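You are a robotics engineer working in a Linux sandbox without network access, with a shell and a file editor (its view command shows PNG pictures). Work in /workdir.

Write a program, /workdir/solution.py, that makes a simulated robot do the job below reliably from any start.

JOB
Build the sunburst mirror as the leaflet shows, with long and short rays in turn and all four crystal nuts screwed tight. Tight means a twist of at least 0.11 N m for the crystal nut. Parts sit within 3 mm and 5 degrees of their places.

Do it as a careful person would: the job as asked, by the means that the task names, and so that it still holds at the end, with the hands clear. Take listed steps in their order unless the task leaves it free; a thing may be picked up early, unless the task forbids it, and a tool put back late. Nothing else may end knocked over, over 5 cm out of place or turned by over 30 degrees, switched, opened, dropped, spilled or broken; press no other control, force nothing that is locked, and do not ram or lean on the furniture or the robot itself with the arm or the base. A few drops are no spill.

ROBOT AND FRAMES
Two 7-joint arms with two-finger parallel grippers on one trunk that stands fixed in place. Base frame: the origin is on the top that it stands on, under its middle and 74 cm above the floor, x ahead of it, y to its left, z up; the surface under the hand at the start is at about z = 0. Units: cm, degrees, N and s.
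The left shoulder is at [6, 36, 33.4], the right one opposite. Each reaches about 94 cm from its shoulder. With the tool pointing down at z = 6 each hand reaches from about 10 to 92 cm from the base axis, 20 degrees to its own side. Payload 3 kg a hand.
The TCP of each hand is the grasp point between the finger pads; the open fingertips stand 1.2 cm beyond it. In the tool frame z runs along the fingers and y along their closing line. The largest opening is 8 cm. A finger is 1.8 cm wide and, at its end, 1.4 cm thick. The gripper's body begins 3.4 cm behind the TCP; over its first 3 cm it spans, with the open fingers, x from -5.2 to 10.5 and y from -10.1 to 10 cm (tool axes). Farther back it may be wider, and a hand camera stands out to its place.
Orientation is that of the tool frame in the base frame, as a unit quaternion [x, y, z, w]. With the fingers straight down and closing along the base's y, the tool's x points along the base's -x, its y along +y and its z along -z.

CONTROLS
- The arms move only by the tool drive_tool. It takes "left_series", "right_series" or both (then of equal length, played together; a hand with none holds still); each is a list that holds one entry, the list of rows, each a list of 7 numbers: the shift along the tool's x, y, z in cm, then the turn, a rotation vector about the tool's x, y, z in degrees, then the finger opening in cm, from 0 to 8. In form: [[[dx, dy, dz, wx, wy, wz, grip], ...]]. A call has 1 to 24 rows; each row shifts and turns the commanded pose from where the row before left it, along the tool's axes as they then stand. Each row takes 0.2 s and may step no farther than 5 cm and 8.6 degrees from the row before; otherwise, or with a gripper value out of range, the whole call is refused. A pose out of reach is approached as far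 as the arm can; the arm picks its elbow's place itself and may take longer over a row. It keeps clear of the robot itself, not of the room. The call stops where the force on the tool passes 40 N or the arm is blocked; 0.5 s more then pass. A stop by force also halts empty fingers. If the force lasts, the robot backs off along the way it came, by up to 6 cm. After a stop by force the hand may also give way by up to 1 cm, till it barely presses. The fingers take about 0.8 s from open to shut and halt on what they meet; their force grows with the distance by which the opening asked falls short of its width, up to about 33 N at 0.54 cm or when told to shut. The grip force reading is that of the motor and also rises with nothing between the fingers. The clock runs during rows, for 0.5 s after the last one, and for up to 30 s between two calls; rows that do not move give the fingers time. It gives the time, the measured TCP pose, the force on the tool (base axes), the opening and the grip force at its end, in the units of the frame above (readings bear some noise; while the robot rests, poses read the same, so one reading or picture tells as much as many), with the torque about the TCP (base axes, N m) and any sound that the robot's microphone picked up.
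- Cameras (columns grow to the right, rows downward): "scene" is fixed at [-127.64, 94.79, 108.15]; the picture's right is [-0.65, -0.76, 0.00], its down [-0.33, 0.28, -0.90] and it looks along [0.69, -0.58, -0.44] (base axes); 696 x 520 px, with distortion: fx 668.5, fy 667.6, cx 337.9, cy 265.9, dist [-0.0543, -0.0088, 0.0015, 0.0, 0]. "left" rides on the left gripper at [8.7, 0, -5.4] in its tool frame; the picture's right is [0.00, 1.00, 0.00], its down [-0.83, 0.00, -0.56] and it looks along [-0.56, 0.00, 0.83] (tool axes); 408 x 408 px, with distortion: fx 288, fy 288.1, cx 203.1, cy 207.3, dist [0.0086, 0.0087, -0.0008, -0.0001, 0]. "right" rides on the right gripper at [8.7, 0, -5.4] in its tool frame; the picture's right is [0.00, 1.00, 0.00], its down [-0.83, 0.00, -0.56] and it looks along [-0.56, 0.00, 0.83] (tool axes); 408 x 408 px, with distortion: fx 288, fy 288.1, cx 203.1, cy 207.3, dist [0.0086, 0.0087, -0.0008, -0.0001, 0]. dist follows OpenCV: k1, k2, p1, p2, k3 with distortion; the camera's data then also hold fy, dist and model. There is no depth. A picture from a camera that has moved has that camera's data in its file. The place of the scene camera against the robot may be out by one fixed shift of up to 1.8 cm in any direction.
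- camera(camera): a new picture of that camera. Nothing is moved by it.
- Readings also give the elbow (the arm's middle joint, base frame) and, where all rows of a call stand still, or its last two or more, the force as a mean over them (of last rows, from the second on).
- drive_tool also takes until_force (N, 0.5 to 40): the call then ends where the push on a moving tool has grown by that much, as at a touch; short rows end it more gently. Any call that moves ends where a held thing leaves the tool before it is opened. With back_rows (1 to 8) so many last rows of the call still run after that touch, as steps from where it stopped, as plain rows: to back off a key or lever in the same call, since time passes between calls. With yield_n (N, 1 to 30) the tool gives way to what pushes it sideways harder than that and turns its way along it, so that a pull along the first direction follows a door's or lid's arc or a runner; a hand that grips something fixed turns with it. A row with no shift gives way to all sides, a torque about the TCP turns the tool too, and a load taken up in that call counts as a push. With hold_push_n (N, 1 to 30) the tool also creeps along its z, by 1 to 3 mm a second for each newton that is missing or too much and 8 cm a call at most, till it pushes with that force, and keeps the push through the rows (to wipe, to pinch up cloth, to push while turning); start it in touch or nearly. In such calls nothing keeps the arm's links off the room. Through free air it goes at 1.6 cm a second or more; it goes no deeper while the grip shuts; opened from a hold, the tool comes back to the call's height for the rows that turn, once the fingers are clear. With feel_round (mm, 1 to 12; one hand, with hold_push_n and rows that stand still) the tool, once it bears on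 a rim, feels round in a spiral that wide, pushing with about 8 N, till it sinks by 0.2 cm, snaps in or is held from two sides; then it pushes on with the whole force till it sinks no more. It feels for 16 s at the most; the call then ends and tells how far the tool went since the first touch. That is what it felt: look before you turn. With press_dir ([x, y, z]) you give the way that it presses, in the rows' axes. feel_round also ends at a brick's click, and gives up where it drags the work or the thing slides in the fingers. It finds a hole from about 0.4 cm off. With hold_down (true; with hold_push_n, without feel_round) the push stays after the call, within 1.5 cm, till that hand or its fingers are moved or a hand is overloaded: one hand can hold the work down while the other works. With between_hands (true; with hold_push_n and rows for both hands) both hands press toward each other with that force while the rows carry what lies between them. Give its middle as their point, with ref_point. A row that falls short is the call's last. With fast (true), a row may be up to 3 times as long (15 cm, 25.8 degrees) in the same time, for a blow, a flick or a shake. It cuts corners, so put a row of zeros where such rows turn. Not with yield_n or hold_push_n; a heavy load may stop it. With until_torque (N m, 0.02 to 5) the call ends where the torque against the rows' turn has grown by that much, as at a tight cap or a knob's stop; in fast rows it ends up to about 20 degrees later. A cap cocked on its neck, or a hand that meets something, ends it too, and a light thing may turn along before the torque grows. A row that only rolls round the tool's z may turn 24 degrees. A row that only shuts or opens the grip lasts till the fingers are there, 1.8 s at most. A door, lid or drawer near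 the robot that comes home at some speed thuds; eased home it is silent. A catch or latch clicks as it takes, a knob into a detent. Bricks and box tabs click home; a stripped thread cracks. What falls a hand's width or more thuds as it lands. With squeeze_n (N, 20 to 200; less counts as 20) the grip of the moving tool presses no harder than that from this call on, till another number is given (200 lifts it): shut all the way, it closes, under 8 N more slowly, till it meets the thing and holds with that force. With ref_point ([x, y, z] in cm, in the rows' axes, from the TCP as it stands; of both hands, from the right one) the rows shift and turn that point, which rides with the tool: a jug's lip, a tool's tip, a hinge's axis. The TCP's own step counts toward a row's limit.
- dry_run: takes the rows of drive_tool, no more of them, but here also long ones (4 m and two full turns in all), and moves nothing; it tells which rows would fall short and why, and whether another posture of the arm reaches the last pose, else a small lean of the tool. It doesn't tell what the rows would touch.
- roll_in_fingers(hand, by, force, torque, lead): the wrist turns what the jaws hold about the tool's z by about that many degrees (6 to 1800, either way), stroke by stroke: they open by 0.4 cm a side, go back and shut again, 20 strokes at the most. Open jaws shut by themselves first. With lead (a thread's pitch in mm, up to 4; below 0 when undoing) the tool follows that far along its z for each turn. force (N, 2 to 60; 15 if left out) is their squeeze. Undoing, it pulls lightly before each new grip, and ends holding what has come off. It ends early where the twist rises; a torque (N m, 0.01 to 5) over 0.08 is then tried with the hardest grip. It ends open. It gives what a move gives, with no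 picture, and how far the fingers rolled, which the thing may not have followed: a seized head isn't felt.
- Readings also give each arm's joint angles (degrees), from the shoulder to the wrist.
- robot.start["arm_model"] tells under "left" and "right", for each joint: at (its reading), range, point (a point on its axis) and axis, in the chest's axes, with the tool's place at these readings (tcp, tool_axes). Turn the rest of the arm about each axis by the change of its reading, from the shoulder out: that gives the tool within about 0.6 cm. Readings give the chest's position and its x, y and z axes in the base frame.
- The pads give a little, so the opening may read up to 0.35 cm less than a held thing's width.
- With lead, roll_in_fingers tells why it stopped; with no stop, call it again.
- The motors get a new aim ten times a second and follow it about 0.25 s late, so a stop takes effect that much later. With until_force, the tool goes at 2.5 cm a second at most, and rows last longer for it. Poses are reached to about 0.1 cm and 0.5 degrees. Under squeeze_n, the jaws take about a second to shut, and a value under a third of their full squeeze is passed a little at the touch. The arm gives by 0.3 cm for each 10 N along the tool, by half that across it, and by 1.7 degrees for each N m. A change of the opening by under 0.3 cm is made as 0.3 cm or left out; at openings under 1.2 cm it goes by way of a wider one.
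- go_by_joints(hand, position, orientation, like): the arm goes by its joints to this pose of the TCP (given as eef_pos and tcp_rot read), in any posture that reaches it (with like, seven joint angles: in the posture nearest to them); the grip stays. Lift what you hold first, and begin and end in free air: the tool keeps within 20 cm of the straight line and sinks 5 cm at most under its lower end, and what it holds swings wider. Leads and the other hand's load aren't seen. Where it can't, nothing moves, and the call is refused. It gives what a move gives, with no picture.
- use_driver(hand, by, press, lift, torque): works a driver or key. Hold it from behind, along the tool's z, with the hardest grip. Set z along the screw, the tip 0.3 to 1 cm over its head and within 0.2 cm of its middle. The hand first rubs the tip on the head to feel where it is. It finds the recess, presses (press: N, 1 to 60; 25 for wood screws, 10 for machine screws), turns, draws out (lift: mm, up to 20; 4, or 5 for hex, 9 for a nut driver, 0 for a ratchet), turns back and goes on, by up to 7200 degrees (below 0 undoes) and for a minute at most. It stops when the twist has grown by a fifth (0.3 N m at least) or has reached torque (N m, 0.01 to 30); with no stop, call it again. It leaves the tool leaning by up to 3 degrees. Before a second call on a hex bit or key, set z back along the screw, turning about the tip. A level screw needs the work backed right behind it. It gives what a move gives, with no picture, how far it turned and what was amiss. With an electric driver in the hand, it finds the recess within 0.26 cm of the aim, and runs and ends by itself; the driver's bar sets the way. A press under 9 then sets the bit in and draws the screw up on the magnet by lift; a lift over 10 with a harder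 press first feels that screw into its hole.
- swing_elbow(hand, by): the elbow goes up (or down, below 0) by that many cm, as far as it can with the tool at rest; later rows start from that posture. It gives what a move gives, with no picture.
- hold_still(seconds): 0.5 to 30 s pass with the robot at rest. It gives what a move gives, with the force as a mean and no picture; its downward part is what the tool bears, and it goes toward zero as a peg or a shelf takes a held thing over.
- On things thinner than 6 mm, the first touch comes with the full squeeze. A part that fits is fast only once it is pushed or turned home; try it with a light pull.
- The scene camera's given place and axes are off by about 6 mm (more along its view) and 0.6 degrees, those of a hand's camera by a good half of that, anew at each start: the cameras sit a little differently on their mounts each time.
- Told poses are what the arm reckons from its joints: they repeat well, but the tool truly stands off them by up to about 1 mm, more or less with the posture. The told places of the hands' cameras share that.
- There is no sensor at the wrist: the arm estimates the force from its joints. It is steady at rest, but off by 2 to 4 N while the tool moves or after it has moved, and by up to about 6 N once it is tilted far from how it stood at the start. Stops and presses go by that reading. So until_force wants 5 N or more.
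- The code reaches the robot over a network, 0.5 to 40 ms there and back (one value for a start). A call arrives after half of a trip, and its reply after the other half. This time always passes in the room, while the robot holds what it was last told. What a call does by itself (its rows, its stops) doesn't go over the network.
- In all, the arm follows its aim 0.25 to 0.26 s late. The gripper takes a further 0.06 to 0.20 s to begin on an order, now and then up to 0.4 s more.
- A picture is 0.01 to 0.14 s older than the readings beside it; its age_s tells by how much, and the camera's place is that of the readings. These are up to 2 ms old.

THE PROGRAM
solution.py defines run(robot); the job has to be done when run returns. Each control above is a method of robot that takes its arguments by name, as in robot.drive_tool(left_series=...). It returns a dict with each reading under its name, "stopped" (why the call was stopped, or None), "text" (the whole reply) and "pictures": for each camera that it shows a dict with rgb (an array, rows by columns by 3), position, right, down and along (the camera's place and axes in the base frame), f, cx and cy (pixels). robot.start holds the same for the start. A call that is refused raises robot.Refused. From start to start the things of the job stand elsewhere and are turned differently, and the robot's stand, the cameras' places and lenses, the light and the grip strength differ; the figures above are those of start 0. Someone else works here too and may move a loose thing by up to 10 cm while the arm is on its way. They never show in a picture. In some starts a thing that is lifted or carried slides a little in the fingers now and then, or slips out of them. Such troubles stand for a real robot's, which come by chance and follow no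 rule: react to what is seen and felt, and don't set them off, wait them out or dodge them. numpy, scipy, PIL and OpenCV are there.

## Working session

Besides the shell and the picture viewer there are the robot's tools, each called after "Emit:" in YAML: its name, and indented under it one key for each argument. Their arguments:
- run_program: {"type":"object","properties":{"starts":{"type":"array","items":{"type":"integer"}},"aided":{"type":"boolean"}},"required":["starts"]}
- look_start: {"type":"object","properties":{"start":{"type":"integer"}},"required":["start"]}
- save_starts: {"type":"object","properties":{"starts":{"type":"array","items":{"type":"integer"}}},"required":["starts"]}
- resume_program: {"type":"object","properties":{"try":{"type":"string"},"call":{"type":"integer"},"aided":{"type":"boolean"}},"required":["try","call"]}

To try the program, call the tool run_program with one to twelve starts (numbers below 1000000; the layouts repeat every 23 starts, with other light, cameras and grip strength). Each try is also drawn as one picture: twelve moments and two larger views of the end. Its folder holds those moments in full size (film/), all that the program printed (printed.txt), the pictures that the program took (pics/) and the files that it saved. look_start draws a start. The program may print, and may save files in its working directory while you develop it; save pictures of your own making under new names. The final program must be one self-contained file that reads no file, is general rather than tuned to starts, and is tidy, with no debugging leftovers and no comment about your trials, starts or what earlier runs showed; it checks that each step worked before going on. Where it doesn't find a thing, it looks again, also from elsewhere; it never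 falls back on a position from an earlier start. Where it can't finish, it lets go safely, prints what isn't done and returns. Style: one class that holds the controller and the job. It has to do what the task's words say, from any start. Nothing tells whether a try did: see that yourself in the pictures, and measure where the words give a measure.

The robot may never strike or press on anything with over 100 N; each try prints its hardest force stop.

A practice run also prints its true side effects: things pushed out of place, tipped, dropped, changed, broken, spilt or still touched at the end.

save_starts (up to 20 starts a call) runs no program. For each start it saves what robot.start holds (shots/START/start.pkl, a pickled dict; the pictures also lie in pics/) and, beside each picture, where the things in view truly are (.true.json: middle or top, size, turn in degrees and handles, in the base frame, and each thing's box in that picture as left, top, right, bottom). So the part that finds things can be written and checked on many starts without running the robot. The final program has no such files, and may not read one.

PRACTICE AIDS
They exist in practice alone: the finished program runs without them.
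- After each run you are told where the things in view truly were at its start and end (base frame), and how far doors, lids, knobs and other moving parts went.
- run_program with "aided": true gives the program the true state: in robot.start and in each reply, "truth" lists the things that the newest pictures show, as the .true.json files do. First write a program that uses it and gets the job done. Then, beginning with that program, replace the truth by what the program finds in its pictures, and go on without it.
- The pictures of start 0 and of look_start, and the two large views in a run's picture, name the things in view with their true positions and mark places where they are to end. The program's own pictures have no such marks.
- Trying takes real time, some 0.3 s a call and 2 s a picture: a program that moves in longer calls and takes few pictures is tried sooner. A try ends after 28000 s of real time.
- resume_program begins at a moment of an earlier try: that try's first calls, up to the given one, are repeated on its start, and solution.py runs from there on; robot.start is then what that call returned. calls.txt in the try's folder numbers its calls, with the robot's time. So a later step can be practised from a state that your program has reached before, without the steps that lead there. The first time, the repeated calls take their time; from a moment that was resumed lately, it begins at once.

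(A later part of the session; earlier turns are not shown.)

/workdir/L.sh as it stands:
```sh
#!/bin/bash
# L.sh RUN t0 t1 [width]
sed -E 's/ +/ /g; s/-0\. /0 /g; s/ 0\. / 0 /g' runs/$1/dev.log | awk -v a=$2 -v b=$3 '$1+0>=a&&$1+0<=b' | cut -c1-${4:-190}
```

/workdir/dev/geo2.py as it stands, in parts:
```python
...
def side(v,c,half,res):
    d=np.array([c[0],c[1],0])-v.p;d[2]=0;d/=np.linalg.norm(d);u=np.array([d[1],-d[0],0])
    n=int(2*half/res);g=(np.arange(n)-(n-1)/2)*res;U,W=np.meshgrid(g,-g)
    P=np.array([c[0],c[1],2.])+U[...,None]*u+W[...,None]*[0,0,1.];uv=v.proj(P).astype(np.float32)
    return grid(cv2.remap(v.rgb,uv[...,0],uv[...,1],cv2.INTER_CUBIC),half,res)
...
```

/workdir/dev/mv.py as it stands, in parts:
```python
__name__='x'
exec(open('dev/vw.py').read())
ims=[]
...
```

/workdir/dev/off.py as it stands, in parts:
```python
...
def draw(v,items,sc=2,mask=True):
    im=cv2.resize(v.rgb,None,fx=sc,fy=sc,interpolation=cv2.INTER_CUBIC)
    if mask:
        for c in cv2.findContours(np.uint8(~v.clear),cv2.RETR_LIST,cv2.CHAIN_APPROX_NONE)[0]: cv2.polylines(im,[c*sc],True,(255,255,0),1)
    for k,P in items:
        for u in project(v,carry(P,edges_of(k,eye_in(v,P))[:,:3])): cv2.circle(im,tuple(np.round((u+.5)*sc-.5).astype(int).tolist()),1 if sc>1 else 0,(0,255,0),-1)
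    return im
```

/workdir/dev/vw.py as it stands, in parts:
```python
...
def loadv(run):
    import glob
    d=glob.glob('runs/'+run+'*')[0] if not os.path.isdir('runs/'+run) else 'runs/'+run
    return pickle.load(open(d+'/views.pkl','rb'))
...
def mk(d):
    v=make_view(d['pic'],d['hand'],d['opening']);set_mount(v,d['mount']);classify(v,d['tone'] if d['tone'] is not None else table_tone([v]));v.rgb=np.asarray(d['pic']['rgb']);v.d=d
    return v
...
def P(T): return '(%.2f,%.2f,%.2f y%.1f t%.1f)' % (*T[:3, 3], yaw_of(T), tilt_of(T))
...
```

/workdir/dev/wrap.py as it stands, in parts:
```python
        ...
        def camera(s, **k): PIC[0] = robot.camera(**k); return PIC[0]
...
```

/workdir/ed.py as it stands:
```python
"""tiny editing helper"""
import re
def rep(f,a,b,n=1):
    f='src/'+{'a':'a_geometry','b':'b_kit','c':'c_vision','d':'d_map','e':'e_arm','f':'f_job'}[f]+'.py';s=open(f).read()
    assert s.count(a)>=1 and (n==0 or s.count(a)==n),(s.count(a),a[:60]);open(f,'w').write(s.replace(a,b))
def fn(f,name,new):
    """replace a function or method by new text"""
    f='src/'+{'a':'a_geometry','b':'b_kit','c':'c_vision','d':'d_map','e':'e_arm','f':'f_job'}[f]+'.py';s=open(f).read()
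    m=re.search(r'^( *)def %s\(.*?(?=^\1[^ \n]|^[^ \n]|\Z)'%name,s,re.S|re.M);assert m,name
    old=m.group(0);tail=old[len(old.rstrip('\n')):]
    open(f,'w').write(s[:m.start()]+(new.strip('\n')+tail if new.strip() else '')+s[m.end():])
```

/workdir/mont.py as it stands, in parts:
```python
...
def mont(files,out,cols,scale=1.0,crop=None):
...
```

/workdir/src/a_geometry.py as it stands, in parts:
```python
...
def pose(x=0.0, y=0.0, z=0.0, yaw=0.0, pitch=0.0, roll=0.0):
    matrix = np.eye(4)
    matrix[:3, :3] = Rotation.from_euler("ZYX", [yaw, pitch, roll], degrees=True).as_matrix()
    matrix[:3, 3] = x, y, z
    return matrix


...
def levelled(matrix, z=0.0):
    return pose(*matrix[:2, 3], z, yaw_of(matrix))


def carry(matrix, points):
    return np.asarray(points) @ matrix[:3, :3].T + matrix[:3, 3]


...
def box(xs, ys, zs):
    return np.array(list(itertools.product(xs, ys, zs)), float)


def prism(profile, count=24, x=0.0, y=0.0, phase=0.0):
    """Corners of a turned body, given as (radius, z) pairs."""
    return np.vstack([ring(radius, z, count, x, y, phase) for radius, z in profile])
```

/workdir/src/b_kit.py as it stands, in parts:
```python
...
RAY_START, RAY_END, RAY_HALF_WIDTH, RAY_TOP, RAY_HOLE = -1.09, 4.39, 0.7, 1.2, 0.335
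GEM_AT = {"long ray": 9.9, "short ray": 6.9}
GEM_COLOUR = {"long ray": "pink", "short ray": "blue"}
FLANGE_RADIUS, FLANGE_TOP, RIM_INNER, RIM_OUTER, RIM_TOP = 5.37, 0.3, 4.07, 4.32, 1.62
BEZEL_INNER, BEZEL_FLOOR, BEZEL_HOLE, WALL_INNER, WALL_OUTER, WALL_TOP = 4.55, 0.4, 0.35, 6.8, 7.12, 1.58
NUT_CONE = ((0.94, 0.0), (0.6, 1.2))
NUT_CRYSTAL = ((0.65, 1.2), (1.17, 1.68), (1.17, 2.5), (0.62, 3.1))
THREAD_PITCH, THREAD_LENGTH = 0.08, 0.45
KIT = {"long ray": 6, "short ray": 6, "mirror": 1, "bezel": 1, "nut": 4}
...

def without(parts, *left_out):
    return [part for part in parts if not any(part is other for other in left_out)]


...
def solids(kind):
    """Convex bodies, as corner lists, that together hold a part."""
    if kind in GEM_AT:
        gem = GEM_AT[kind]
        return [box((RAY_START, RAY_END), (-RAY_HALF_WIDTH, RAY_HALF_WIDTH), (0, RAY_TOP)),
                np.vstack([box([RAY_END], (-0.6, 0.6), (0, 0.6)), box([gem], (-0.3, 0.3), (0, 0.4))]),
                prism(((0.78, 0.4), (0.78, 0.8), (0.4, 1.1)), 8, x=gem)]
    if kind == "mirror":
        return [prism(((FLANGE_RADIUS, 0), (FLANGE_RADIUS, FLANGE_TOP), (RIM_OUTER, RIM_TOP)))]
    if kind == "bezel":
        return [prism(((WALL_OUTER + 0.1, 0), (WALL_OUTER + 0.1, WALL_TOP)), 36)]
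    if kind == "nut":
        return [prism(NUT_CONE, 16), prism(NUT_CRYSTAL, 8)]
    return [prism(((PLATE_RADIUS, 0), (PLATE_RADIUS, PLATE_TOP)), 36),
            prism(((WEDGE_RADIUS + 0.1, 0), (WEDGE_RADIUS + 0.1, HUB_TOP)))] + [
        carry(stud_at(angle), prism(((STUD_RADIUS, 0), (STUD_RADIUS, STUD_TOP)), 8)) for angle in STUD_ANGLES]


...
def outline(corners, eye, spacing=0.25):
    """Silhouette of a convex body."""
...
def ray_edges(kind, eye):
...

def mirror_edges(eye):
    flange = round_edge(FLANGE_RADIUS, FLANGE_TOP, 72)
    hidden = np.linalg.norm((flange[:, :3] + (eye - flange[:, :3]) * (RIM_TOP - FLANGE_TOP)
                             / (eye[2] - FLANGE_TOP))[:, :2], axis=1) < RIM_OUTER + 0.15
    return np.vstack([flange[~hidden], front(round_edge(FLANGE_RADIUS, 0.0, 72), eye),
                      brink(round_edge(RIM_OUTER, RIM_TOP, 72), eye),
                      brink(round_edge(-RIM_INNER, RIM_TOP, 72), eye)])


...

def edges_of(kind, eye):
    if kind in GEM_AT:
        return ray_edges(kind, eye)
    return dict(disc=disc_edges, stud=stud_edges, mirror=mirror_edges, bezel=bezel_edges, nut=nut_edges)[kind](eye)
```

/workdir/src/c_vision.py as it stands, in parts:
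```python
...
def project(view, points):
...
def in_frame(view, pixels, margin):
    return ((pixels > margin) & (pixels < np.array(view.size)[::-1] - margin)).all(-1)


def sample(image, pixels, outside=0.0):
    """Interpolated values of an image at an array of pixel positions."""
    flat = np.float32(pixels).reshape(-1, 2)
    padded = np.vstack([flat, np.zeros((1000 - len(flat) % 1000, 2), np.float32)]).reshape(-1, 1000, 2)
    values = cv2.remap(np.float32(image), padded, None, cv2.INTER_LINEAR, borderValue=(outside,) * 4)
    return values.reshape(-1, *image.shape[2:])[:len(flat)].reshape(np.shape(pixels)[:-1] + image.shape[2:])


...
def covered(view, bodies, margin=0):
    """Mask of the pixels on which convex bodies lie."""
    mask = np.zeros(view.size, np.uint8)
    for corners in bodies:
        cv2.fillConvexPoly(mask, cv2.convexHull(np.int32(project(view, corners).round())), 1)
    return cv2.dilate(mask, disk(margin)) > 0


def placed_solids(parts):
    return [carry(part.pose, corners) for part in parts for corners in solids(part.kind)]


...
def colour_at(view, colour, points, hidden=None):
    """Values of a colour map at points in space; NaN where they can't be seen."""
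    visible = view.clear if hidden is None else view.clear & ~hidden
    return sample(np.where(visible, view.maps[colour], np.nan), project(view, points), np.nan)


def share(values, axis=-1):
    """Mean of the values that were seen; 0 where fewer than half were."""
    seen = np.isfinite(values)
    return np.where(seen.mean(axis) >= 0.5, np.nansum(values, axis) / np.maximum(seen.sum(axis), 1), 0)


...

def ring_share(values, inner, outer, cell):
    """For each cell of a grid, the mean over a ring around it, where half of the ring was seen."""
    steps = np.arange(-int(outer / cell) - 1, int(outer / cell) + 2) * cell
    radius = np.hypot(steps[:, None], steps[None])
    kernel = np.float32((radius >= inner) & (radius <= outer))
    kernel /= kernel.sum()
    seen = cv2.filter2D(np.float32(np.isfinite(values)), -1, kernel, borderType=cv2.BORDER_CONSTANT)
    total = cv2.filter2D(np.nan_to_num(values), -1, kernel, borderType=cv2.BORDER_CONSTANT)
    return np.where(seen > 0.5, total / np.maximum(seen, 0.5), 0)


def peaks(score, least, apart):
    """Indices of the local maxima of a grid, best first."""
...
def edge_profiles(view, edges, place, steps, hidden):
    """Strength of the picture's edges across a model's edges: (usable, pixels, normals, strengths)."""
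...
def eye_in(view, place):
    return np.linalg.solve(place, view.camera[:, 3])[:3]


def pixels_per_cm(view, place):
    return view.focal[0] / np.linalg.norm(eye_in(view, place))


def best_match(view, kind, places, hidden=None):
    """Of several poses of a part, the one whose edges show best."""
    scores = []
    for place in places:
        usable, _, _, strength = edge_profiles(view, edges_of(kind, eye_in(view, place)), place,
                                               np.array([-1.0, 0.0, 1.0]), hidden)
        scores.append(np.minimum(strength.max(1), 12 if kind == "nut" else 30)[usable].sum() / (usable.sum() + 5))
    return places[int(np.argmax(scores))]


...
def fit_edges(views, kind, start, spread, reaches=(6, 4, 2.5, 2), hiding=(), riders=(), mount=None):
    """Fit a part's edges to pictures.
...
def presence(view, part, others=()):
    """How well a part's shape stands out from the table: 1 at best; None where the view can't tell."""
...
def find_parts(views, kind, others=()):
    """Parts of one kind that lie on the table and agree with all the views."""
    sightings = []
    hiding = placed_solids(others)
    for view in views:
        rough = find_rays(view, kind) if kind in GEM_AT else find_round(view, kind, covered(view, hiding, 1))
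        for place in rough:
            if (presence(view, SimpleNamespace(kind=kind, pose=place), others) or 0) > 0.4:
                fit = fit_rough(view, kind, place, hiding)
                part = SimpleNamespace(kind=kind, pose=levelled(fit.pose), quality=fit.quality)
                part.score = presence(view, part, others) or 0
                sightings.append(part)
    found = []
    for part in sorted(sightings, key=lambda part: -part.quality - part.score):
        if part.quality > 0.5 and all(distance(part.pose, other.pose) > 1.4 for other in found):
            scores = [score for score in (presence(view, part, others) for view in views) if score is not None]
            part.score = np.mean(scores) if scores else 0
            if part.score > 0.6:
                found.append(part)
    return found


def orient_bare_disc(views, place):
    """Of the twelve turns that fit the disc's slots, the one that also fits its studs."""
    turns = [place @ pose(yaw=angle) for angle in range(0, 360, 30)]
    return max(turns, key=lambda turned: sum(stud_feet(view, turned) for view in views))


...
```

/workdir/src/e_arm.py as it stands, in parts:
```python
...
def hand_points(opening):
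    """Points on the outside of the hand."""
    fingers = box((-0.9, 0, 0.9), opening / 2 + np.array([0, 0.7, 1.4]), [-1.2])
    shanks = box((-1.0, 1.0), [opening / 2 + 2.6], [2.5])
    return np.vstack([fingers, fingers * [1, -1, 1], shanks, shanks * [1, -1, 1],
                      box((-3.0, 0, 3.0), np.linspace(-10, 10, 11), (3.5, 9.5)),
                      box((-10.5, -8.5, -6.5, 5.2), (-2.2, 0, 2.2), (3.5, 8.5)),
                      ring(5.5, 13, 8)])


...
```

View /workdir/v/a.png

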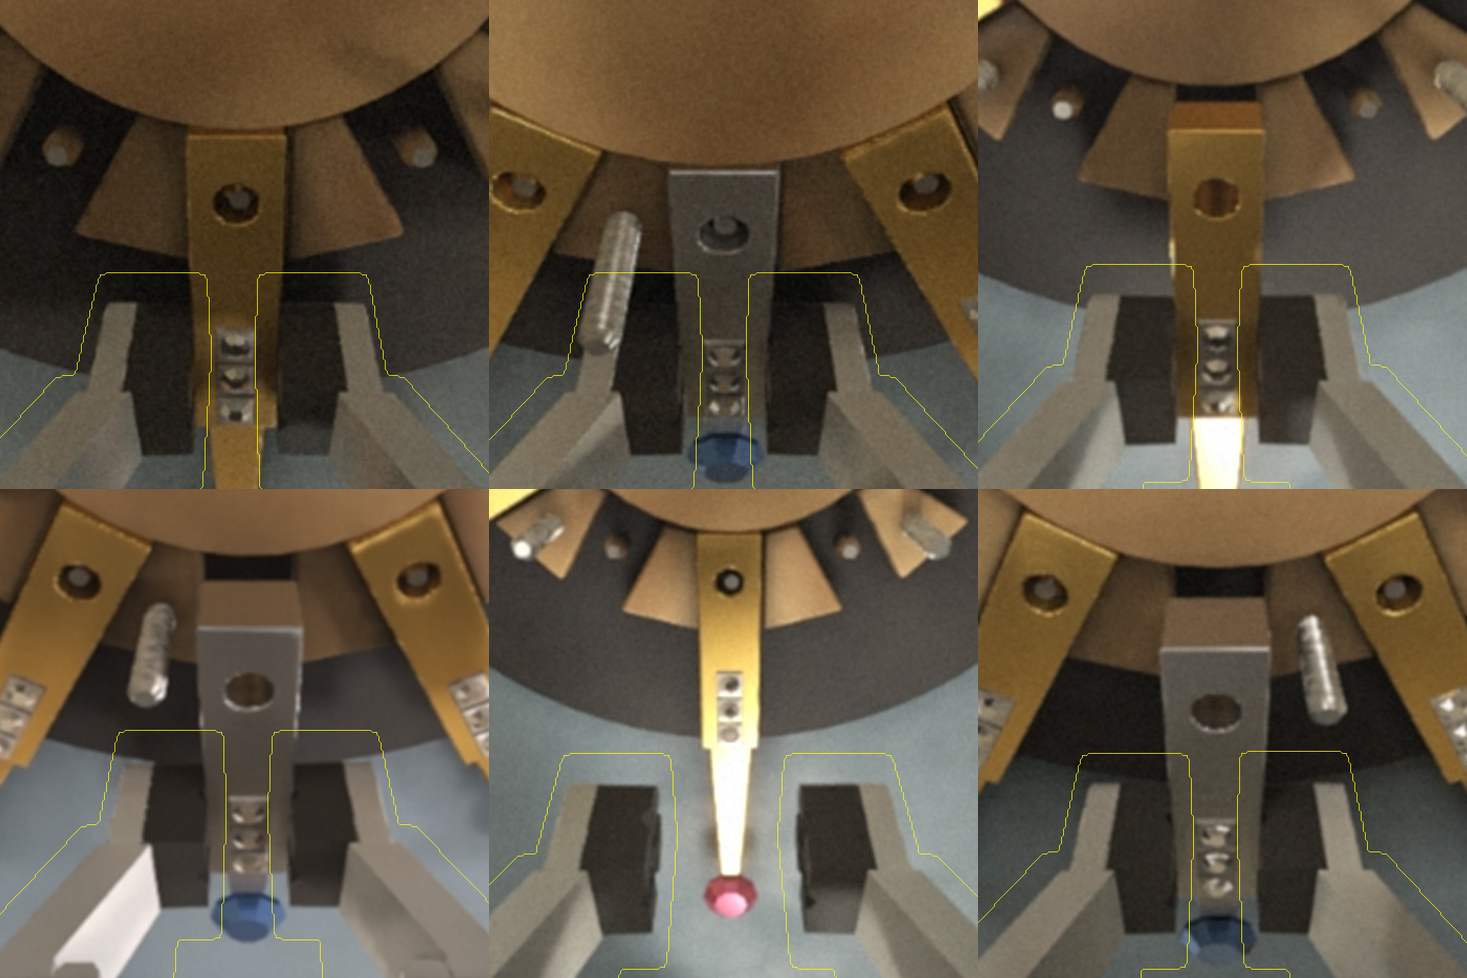

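```bash
cd /workdir; cp -r src /tmp/src_bak3; cat > /tmp/e.py <<'E'
import sys;sys.path.insert(0,'.')
from ed import *
# ---- kit
rep('b','''THREAD_PITCH, THREAD_LENGTH''','''NUT_MIDDLE, NUT_FLAT = 2.1, 1.08
THREAD_PITCH, THREAD_LENGTH''')
rep('b','''def without(parts''','''def new_part(kind, place, stray=False):
    """A stray part has fallen: it may lie tilted or on top of others. A nut on its side is a "lying nut"."""
    return SimpleNamespace(kind=kind, pose=place, stray=stray, rolled=0)


def without(parts''')
rep('b','''        return [prism(NUT_CONE, 16), prism(NUT_CRYSTAL, 8)]
''','''        return [prism(NUT_CONE, 16), prism(NUT_CRYSTAL, 8)]
    if kind == "lying nut":
        return [carry(pose(-NUT_MIDDLE, 0, NUT_FLAT, pitch=90) @ pose(yaw=22.5), corners) for corners in solids("nut")]
''')
rep('b','''def mirror_edges(eye):''','''def side_edges(eye):
    """A ray that lies on its side."""
    return outline(box((RAY_START, RAY_END), (-RAY_TOP / 2, RAY_TOP / 2), (0, 2 * RAY_HALF_WIDTH)), eye, 0.3)


def mirror_edges(eye):''')
fn('b','edges_of','''
def lying_nut_edges(eye):
    cone, crystal = (outline(corners, eye, 0.2) for corners in solids("lying nut"))
    sight = cone[:, :3] - eye
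    aside = np.linalg.norm(np.cross(sight, [0, 0, NUT_FLAT] - eye), axis=1) / np.linalg.norm(sight, axis=1)
    return np.vstack([cone[aside > 1.2], crystal[crystal[:, 0] > -0.6]])


def edges_of(kind, eye):
    if kind in GEM_AT:
        return ray_edges(kind, eye)
    return {"disc": disc_edges, "stud": stud_edges, "ray on its side": side_edges, "mirror": mirror_edges,
            "bezel": bezel_edges, "nut": nut_edges, "lying nut": lying_nut_edges}[kind](eye)
''')
# ---- vision
fn('c','ring_share','''
def ring_kernel(inner, outer, cell):
    """Equal weights for the cells of a ring, and each cell's bearing from its middle."""
    steps = np.arange(-int(outer / cell) - 1, int(outer / cell) + 2) * cell
    radius = np.hypot(steps[:, None], steps[None])
    kernel = np.float32((radius >= inner) & (radius <= outer))
    return kernel / kernel.sum(), np.arctan2(steps[None], steps[:, None])


def weighted(values, kernel):
    return cv2.filter2D(np.float32(values), -1, np.float32(kernel), borderType=cv2.BORDER_CONSTANT)


def ring_share(values, inner, outer, cell):
    """For each cell of a grid, the mean over a ring around it, where half of the ring was seen."""
    kernel = ring_kernel(inner, outer, cell)[0]
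    seen = weighted(np.isfinite(values), kernel)
    return np.where(seen > 0.5, weighted(np.nan_to_num(values), kernel) / np.maximum(seen, 0.5), 0)
''')
fn('c','best_match','''
def edge_score(view, kind, place, hidden=None):
    """How well the edges of a part show at a pose."""
    usable, _, _, strength = edge_profiles(view, edges_of(kind, eye_in(view, place)), place,
                                           np.array([-1.0, 0.0, 1.0]), hidden)
    return np.minimum(strength.max(1), 12 if kind.endswith("nut") else 30)[usable].sum() / (usable.sum() + 5)


def best_match(view, kind, places, hidden=None):
    return max(places, key=lambda place: edge_score(view, kind, place, hidden))
''')
rep('c','presence(view, SimpleNamespace(kind=kind, pose=place), others)','presence(view, new_part(kind, place), others)')
rep('c','''                part = SimpleNamespace(kind=kind, pose=levelled(fit.pose), quality=fit.quality)
                part.score = presence(view, part, others) or 0
''','''                part = new_part(kind, levelled(fit.pose))
                part.quality, part.score = fit.quality, presence(view, part, others) or 0
''')
rep('c','''def orient_bare_disc(''','''# A stray part is spotted by a round landmark on it: (its middle, its radius).
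LANDMARKS = {"mirror": ((0, 0, FLANGE_TOP), FLANGE_RADIUS), "bezel": ((0, 0, WALL_TOP), WALL_OUTER),
             "nut": ((0, 0, NUT_MIDDLE), NUT_FLAT), "lying nut": ((0, 0, NUT_FLAT), NUT_FLAT),
             **{kind: ((gem, 0, 0.7), 0.75) for kind, gem in GEM_AT.items()}}


def roundness(view, grid, radius, cell):
    """For each cell of a grid, how well the picture's edges follow a circle around it."""
    pixels = project(view, grid)
    down, across = np.gradient(sample(view.image, pixels), axis=(0, 1))
    edges = ((down + 1j * across) ** 2).sum(2) * (sample(view.clear, pixels) > 0.99) * in_frame(view, pixels, 3)
    edges /= abs(edges) + 8
    kernel, bearing = ring_kernel(radius - 0.15, radius + 0.15, cell)
    return weighted(edges.real, kernel * np.cos(2 * bearing)) + weighted(edges.imag, kernel * np.sin(2 * bearing))


def find_landmarks(views, kind, middle, others):
    """Points in space around a spot at which the views agree on a landmark that belongs to no known part."""
    cell, radius, heights = 0.125, LANDMARKS[kind][1], np.arange(0.6, 6, 0.4)
    steps = np.arange(-14 - radius, 14 + radius, cell)
    grid = carry(levelled(middle), box(steps, steps, [0])).reshape(len(steps), len(steps), 3)
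    scores = np.zeros((len(heights), *grid.shape[:2]))
    for (score, z), view in itertools.product(zip(scores, heights), views):
        if kind in GEM_AT:
            colour = colour_at(view, GEM_COLOUR[kind], grid + [0, 0, z])
            score += ring_share(colour, 0, radius, cell) - ring_share(colour, 1.2, 1.7, cell)
        else:
            score += roundness(view, grid + [0, 0, z], radius, cell)
    known = [carry(part.pose, LANDMARKS[part.kind][0]) for part in others if part.kind.endswith(kind)]
    for (score, z), point in itertools.product(zip(scores, heights), known):
        score[np.linalg.norm((grid + [0, 0, z] - point) * [1, 1, 0.3], axis=-1) < 1.4] = 0
    return [grid[index] + [0, 0, heights[scores[:, index[0], index[1]].argmax()]]
            for index in peaks(scores.max(0), 0.1 * len(views), 10)]


def fit_stray(views, kind, start):
    """Fit a part that may be tilted and lie on others; a ray may also be on its side."""
    reaches = [max(1.5, length * pixels_per_cm(views[0], start)) for length in (0.5, 0.3, 0.15, 0.08)]
    return max((fit_edges(views, shape, start, (0.5, 0.5, 0.3, 2 if kind in GEM_AT else 6, 5, 8), reaches)
                for shape in [kind] + ["ray on its side"] * (kind in GEM_AT)), key=lambda fit: fit.quality)


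def stray_at(views, kind, point):
    """The part of a kind that fits best around a landmark."""
    lies = {"nut": (range(0, 45, 15), [0]), "lying nut": (range(0, 360, 10), (0, -20, 20)),
            "mirror": ([0], [0]), "bezel": (range(0, 90, 3), [0])}
    options = []
    for name in [kind] + ["lying nut"] * (kind == "nut"):
        starts = [pose(*point, yaw, pitch) @ pose(*np.negative(LANDMARKS[name][0]))
                  for yaw, pitch in itertools.product(*lies.get(name, (range(0, 360, 2), range(-12, 25, 6))))]
        starts = [start for start in starts if start[2, 3] > -0.6]
        if starts:
            fit = fit_stray(views, name, max(starts, key=lambda start: sum(edge_score(view, name, start) for view in views)))
            options.append((fit.count * (fit.quality - 0.5), name, fit))
    _, name, fit = max(options, key=lambda option: option[0])
    part = new_part(name, fit.pose, stray=True)
    part.quality = fit.quality
    return part


def roll_of(view, ray):
    """0 if a ray's gem faces up. If not, the side of the ray to which it has to be rolled: 1 or -1."""
    along = np.linspace(-1.5, 1.5, 25) + GEM_AT[ray.kind]
    right, middle, left = (share(colour_at(view, GEM_COLOUR[ray.kind], carry(ray.pose, box(along, [y], [0.8]))))
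                           for y in (-0.35, 0, 0.35))
    return 0 if min(right, middle, left) > 0.15 else 1 if right > left else -1


def orient_bare_disc(''')
rep('e','''box((-10.5, -8.5, -6.5, 5.2), (-2.2, 0, 2.2), (3.5, 8.5)),''','''box((-10.5, -8.5, -6.5), (-2.2, 0, 2.2), (3.5, 8.5)), box([5.2], (-2.2, 0, 2.2), (3.9, 8.5)),''')
E
python /tmp/e.py; export OMP_NUM_THREADS=1 OPENBLAS_NUM_THREADS=1
cat > dev/stray.py <<'E'
"""stray.py RUN:i,j,k:kind ... : run the stray finder on saved views"""
__name__='x'
exec(open('dev/vw.py').read())
ims=[]
for a in sys.argv[1:]:
    r,idx,kind=a.split(':');V=loadv(r);kind=kind.replace('_',' ')
    if idx[0]=='t': i=next(k for k,d in enumerate(V) if d['time']>float(idx[1:]));idx=[i,i+1,i+2]
    else: idx=list(map(int,idx.split(',')))
    vs=[mk(V[i]) for i in idx];e=V[idx[0]];v=vs[0]
    for p in e['fitted']: p.pose=e['disc']@p.seat
    mid=pose(*(v.camera[:3,3]+v.camera[:3,2]*(-v.camera[2,3]/v.camera[2,2]))[:2])
    t=time.time();pts=find_landmarks(vs,kind,mid,e['fitted']+e['loose']);t1=time.time()-t
    parts=[stray_at(vs,kind,p) for p in pts[:4]]
    print(a,idx,'%.1fs %.1fs'%(t1,time.time()-t),len(pts))
    for p,q in zip(pts,parts): print('   ',p.round(1),q.kind,P(q.pose),'q%.2f'%q.quality, [roll_of(w,q) for w in vs] if kind in GEM_AT else '')
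    best=max(parts,key=lambda p:p.quality) if parts else None
    ims.append(draw(v,[(best.kind,best.pose)] if best else [],2,False))
n=len(ims);mont(ims,'v/a.png',2 if n<=4 else 3,.75 if n<=4 else .6)
E
python dev/stray.py 017_start43:t577:short_ray 017_start35:t561:long_ray 017_start44:t1366:nut 017_start44:t1121:nut 016_start35:t342:long_ray 016_start35:t571:short_ray 016_start35:t604:short_ray 016_start43:t630:long_ray 017_start46:t238:long_ray; for a in "016_start35 341 342" "016_start35 570 571" "016_start35 603 604" "016_start43 629 630" "016_start43 778 779" "016_start44 150 151" "016_start44 797 798" "017_start35 121 122" "017_start35 268 269" "017_start44 1120 1121" "017_start46 237 238"; do set -- $a; ./L.sh $1 $(($2-25)) $2 | grep " pick " | tail -1 | cut -c1-40 | sed "s/^/$1 /"; done
```

```text
017_start43:t577:short_ray [99, 100, 101] 1.0s 9.6s 4
    [52.3 57.   3.8] short ray (47.30,61.16,1.11 y-35.2 t6.1) q0.89 [0, 0, 0]
    [50.9 56.3  5.8] short ray (44.04,57.62,5.91 y-11.4 t4.4) q0.44 [0, 0, -1]
    [40.4 35.1  5. ] short ray (39.97,41.42,2.75 y-84.8 t9.9) q0.67 [1, -1, 1]
    [40.6 36.5  5.8] short ray (40.18,43.01,8.04 y-85.9 t24.1) q0.56 [1, 1, 1]
017_start35:t561:long_ray [81, 82, 83] 1.1s 7.6s 10
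    [ 33.4 -18.5   0.6] long ray (39.65,-10.78,0.62 y-129.4 t3.9) q1.00 [0, 0, 0]
    [57.3 -3.8  3.4] long ray (47.46,-4.39,4.57 y4.9 t12.9) q0.64 [0, 0, 0]
    [ 49.8 -15.8   3.8] long ray (44.70,-7.47,5.09 y-55.9 t13.7) q0.62 [1, 0, 1]
    [29.1 -3.7  4.2] long ray (38.47,-5.10,7.58 y172.4 t23.5) q0.56 [0, 0, 1]
017_start44:t1366:nut [177, 178, 179] 0.8s 2.5s 30
    [26.8 -7.5  0.6] lying nut (27.01,-7.63,-0.40 y-16.5 t17.8) q0.91 
    [25.  -6.9  0.6] lying nut (25.56,-6.81,-0.41 y150.3 t20.8) q0.46 
    [ 26.2 -11.3   0.6] lying nut (26.72,-10.86,-0.58 y-176.6 t19.6) q0.54 
    [29.   4.1  0.6] lying nut (29.06,3.76,-0.58 y117.7 t21.8) q0.49 
017_start44:t1121:nut [159, 160, 161] 0.9s 2.6s 30
    [44.8 61.5  1.4] lying nut (45.15,61.57,0.25 y-0.7 t20.3) q0.33 
    [35.2 71.1  0.6] lying nut (35.42,70.93,-0.39 y119.2 t21.0) q0.57 
    [38.1 66.3  2.6] lying nut (38.19,66.37,1.46 y-77.4 t1.9) q0.52 
    [32.7 71.   3.4] nut (32.73,71.32,1.36 y16.1 t1.3) q0.64 
016_start35:t342:long_ray [59, 60, 61] 1.1s 11.3s 4
    [56.9 -2.9  3. ] long ray (47.05,-2.79,3.17 y-3.6 t9.2) q0.54 [0, 0, 0]
    [49.8  9.1  3.8] long ray (44.38,1.34,6.02 y54.5 t19.2) q0.46 [0, 1, 0]
    [55.6 -2.7  5. ] long ray (46.21,-1.47,7.40 y-9.1 t18.5) q0.44 [0, 0, -1]
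    [48.4  8.7  5.8] long ray (43.38,0.79,9.05 y54.1 t25.0) q0.48 [0, 1, 0]
016_start35:t571:short_ray [104, 105, 106] 1.1s 11.3s 4
    [52.6 -8.5  3.4] short ray (46.68,-5.00,3.17 y-32.2 t8.6) q0.72 [0, 0, 0]
    [52.4  2.6  4.2] short ray (46.89,-0.75,1.72 y29.5 t6.8) q0.57 [0, 0, 0]
    [51.7 -7.2  5.8] short ray (47.11,-2.04,5.14 y-49.4 t0.3) q0.41 [0, 0, 0]
    [51.1  2.8  5.8] short ray (44.18,1.88,7.36 y4.8 t19.3) q0.45 [0, 1, -1]
016_start35:t604:short_ray [108, 109, 110] 1.1s 9.9s 5
    [52.9  1.8  3.4] short ray (47.12,-1.94,3.82 y32.9 t12.0) q0.58 [0, 0, 0]
    [52.3 -9.6  4.2] short ray (47.25,-5.84,1.88 y-32.9 t8.5) q0.64 [0, 0, 0]
    [ 44.  -23.2   5. ] short ray (38.10,-26.71,2.58 y29.1 t8.3) q0.66 [0, 1, 0]
    [52.   0.4  5.8] short ray (47.79,-4.57,3.62 y49.3 t11.3) q0.50 [-1, 0, -1]
016_start43:t630:long_ray [121, 122, 123] 1.0s 8.0s 9
    [53.  55.   3.4] long ray (47.51,62.84,4.56 y-54.6 t14.4) q0.80 [0, 0, 0]
    [59.  67.3  3.4] long ray (49.52,68.99,1.72 y-9.4 t4.9) q0.48 [0, 0, 0]
    [37.2 78.   3.8] long ray (42.53,70.24,5.01 y123.4 t14.2) q0.73 [0, 0, 0]
    [51.2 78.9  3.4] long ray (44.75,71.93,0.64 y47.8 t10.3) q0.48 [0, 0, 0]
017_start46:t238:long_ray [32, 33, 34] 0.9s 7.5s 6
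    [ 29.7 -15.    0.6] long ray (32.50,-24.53,-0.00 y106.5 t0.4) q0.97 [0, 0, -1]
    [ 30.1 -16.4   2.2] long ray (32.81,-25.59,-0.50 y106.3 t10.0) q0.59 [0, 0, -1]
    [ 50.6 -11.5   2.6] long ray (44.35,-18.99,2.85 y49.8 t7.2) q0.91 [0, -1, -1]
    [ 49.2 -12.7   5. ] long ray (42.70,-19.83,7.32 y45.6 t19.8) q0.61 [-1, -1, -1]
016_start35  325.4 pick long ray(16.56,-64.88,0.00 y
016_start35  556.9 pick short ray(30.37,-65.00,0.00 
016_start35  585.8 pick short ray(40.86,-66.53,0.00 
016_start43  617.2 pick mirror(48.28,-12.25,0.00 y3.
016_start43  768.0 pick bezel(17.71,72.87,0.00 y2.3 
016_start44  137.8 pick short ray(44.66,3.17,0.00 y-
016_start44  791.1 pick short ray(60.86,-0.98,0.00 y
017_start35  245.4 pick long ray(35.63,-22.32,0.00 y
017_start46  223.7 pick long ray(30.12,-27.84,0.00 y
```

View /workdir/v/a.png

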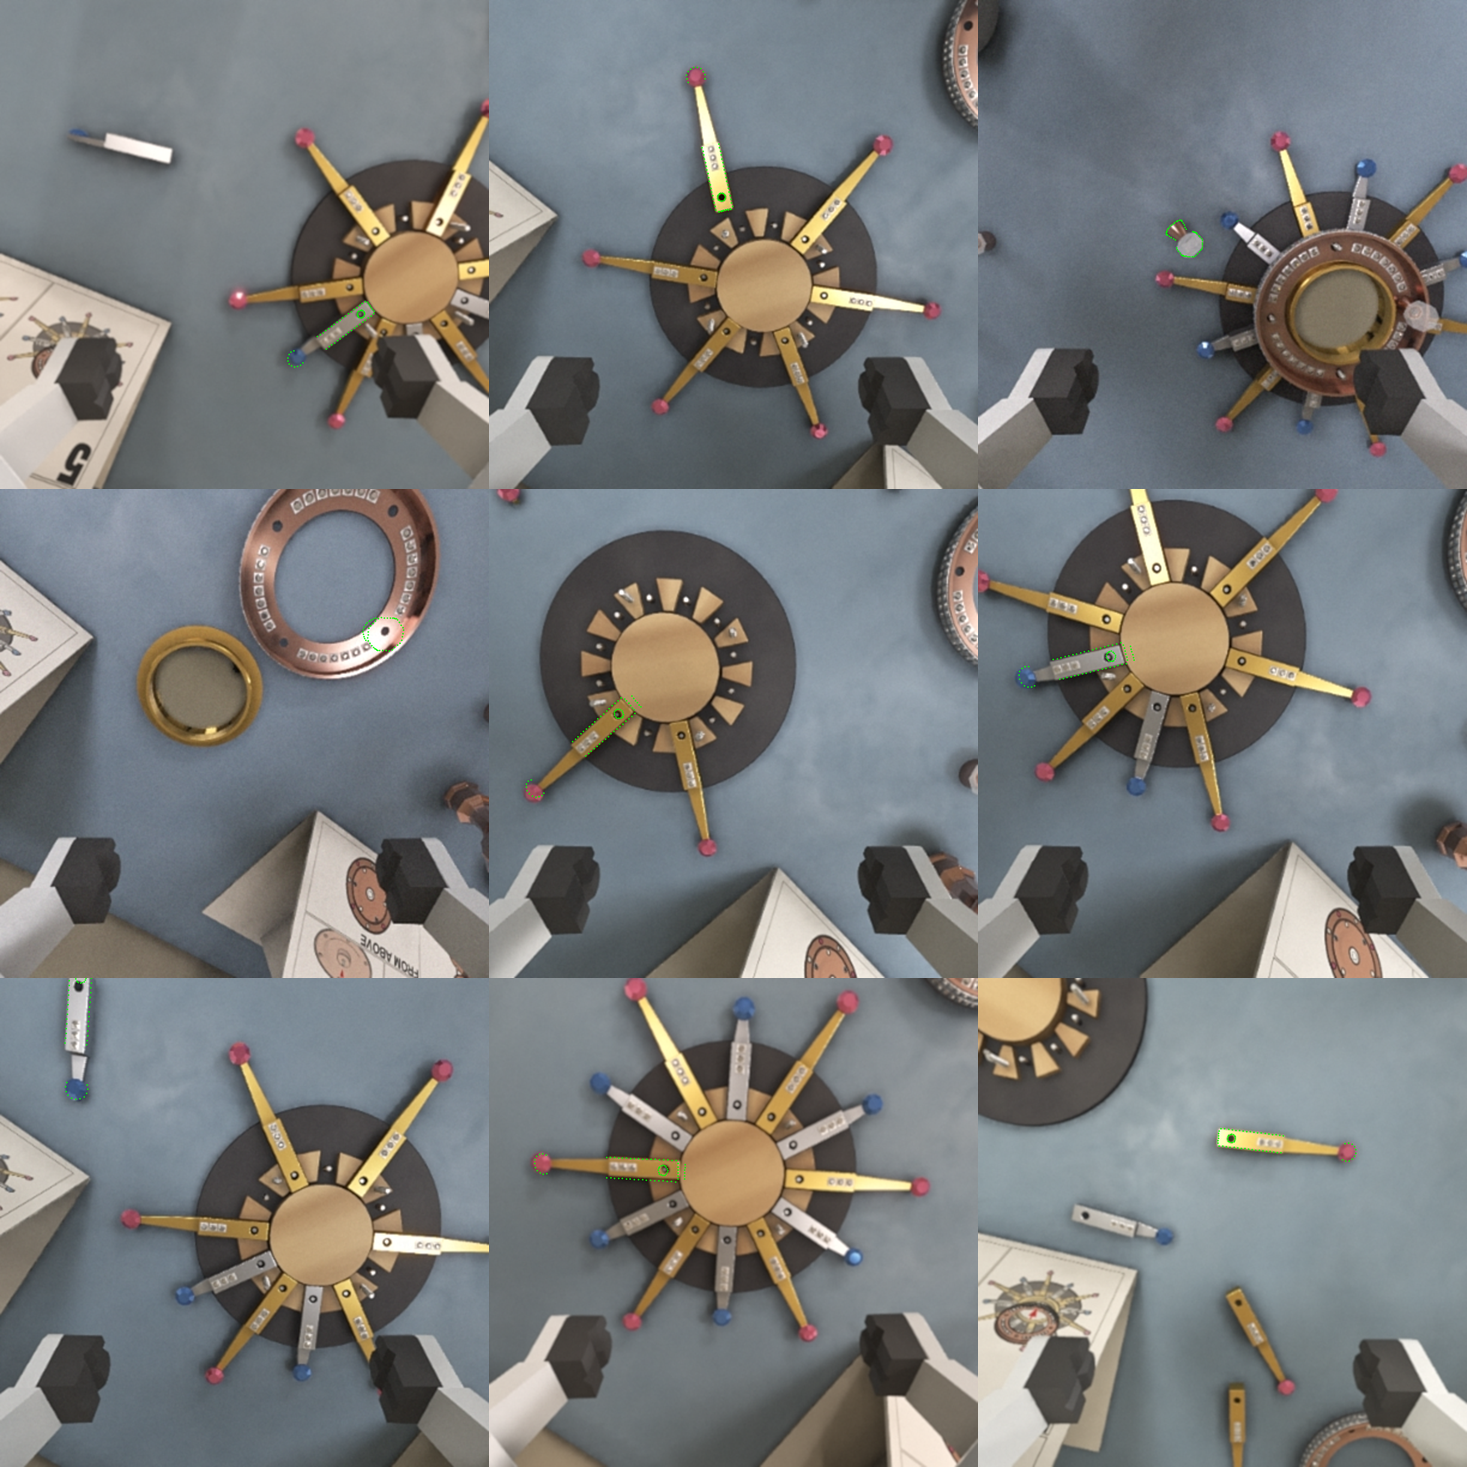

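```bash
cd /workdir; cat > /tmp/e.py <<'E'
import sys;sys.path.insert(0,'.')
from ed import *
fn('c','roundness','''
def roundness(view, grid, radius, cell, hidden):
    """For each cell of a grid, how well the picture's edges follow a circle around it."""
    pixels = project(view, grid)
    down, across = np.gradient(sample(view.image, pixels), axis=(0, 1))
    edges = ((down + 1j * across) ** 2).sum(2) * (sample(view.clear & ~hidden, pixels) > 0.99) * in_frame(view, pixels, 3)
    edges /= abs(edges) + 8
    kernel, bearing = ring_kernel(radius - 0.15, radius + 0.15, cell)
    return weighted(edges.real, kernel * np.cos(2 * bearing)) + weighted(edges.imag, kernel * np.sin(2 * bearing))
''')
fn('c','find_landmarks','''
def find_landmarks(views, kind, middle, others):
    """Points in space around a spot at which the views agree on a landmark that belongs to no known part."""
    (*_, lowest), radius = LANDMARKS["lying nut" if kind == "nut" else kind]
    cell, heights = 0.125, lowest + np.arange(0, 4.5, 0.35)
    steps = np.arange(-20, 20, cell)
    grid = carry(levelled(middle), box(steps, steps, [0])).reshape(len(steps), len(steps), 3)
    known = [placed_solids([part])[-1] for part in others if part.kind.endswith(kind)]
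    scores = np.zeros((len(heights), *grid.shape[:2]))
    for view in views:
        hidden = covered(view, known, 3)
        for score, z in zip(scores, heights):
            if kind in GEM_AT:
                colour = colour_at(view, GEM_COLOUR[kind], grid + [0, 0, z], hidden)
                score += ring_share(colour, 0, radius, cell) - ring_share(colour, 1.2, 1.7, cell) - 0.003 * z
            else:
                score += roundness(view, grid + [0, 0, z], radius, cell, hidden) - 0.003 * z
    return [grid[index] + [0, 0, heights[scores[:, index[0], index[1]].argmax()]]
            for index in peaks(scores.max(0), 0.07 * len(views), 12)]
''')
E
python /tmp/e.py; export OMP_NUM_THREADS=1 OPENBLAS_NUM_THREADS=1
sed -i 's/pts\[:4\]/pts[:3]/' dev/stray.py
python dev/stray.py 017_start43:t577:short_ray 017_start44:t1366:nut 016_start35:t571:short_ray  016_start43:t630:mirror 016_start43:t779:bezel 016_start44:t151:short_ray 016_start44:t798:short_ray 017_start35:t269:long_ray 017_start25:128,129,130:nut; ./L.sh 017_start44 1100 1121 | grep -E "pick|park|put_in" | cut -c1-80
```

```text
017_start43:t577:short_ray [99, 100, 101] 1.7s 6.6s 2
    [40.4 33.3  0.7] short ray (39.89,40.24,-0.07 y-84.7 t1.4) q0.94 [1, 1, 1]
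    [40.6 35.   3.8] short ray (40.06,41.88,4.44 y-86.6 t14.7) q0.65 [1, -1, 1]
017_start44:t1366:nut [177, 178, 179] 1.3s 3.2s 30
    [26.9 -7.4  1.1] lying nut (27.00,-7.59,-0.10 y-17.0 t17.6) q0.93 
    [25.1 -6.8  1.1] lying nut (25.89,-7.00,0.22 y159.4 t20.8) q0.58 
    [ 37.9 -21.3   1.1] lying nut (37.79,-21.16,0.01 y-83.8 t20.5) q0.37 
016_start35:t571:short_ray [104, 105, 106] 1.4s 1.4s 0
016_start43:t630:mirror [121, 122, 123] 1.2s 1.4s 30
    [55.6 61.3  1.3] mirror (55.62,61.31,0.94 y0.0 t2.9) q0.21 
    [54.7 73.   1.7] mirror (54.75,72.97,1.50 y-0.1 t2.7) q0.21 
    [44.1 78.2  1.3] mirror (44.14,78.24,1.10 y0.1 t3.4) q0.20 
016_start43:t779:bezel [150, 151, 152] 1.3s 1.9s 30
    [34.9 59.3  1.6] bezel (34.78,59.27,-0.10 y64.6 t6.1) q0.19 
    [55.4 73.4  1.6] bezel (55.15,73.33,0.13 y63.4 t2.0) q0.19 
    [44.2 78.8  1.6] bezel (44.29,78.83,-0.11 y32.9 t4.0) q0.21 
016_start44:t151:short_ray [26, 27, 28] 1.5s 1.5s 0
016_start44:t798:short_ray [144, 145, 146] 1.5s 6.3s 5
    [51.2 -4.   0.7] short ray (48.55,2.44,0.61 y-67.3 t2.9) q0.86 [0, 0, -1]
    [61.2 -8.1  0.7] short ray (60.89,-1.18,0.32 y-87.8 t0.4) q0.93 [0, -1, -1]
    [60.2 -6.5  4.2] short ray (60.37,0.18,2.00 y-92.2 t10.9) q0.51 [0, -1, -1]
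017_start35:t269:long_ray [36, 37, 38] 1.2s 5.4s 14
    [26.   9.4  0.7] long ray (25.36,-0.37,-0.10 y86.2 t0.2) q1.00 [0, 0, -1]
    [10.3 24.3  1.4] long ray (1.13,27.43,-0.50 y-16.0 t5.8) q0.64 [-1, -1, 0]
    [10.5 26.   0.7] long ray (0.67,26.95,1.06 y-6.1 t6.9) q0.91 [-1, -1, 0]
017_start25:128,129,130:nut [128, 129, 130] 1.0s 2.3s 30
    [30.  19.3  4.6] lying nut (30.29,19.02,3.71 y-80.3 t20.1) q0.74 
    [30.  17.5  5.3] lying nut (30.13,17.75,4.37 y-58.2 t0.8) q0.58 
    [43.   9.5  1.1] lying nut (43.12,9.56,0.04 y50.3 t0.6) q0.33 
1118.3 put_in
```

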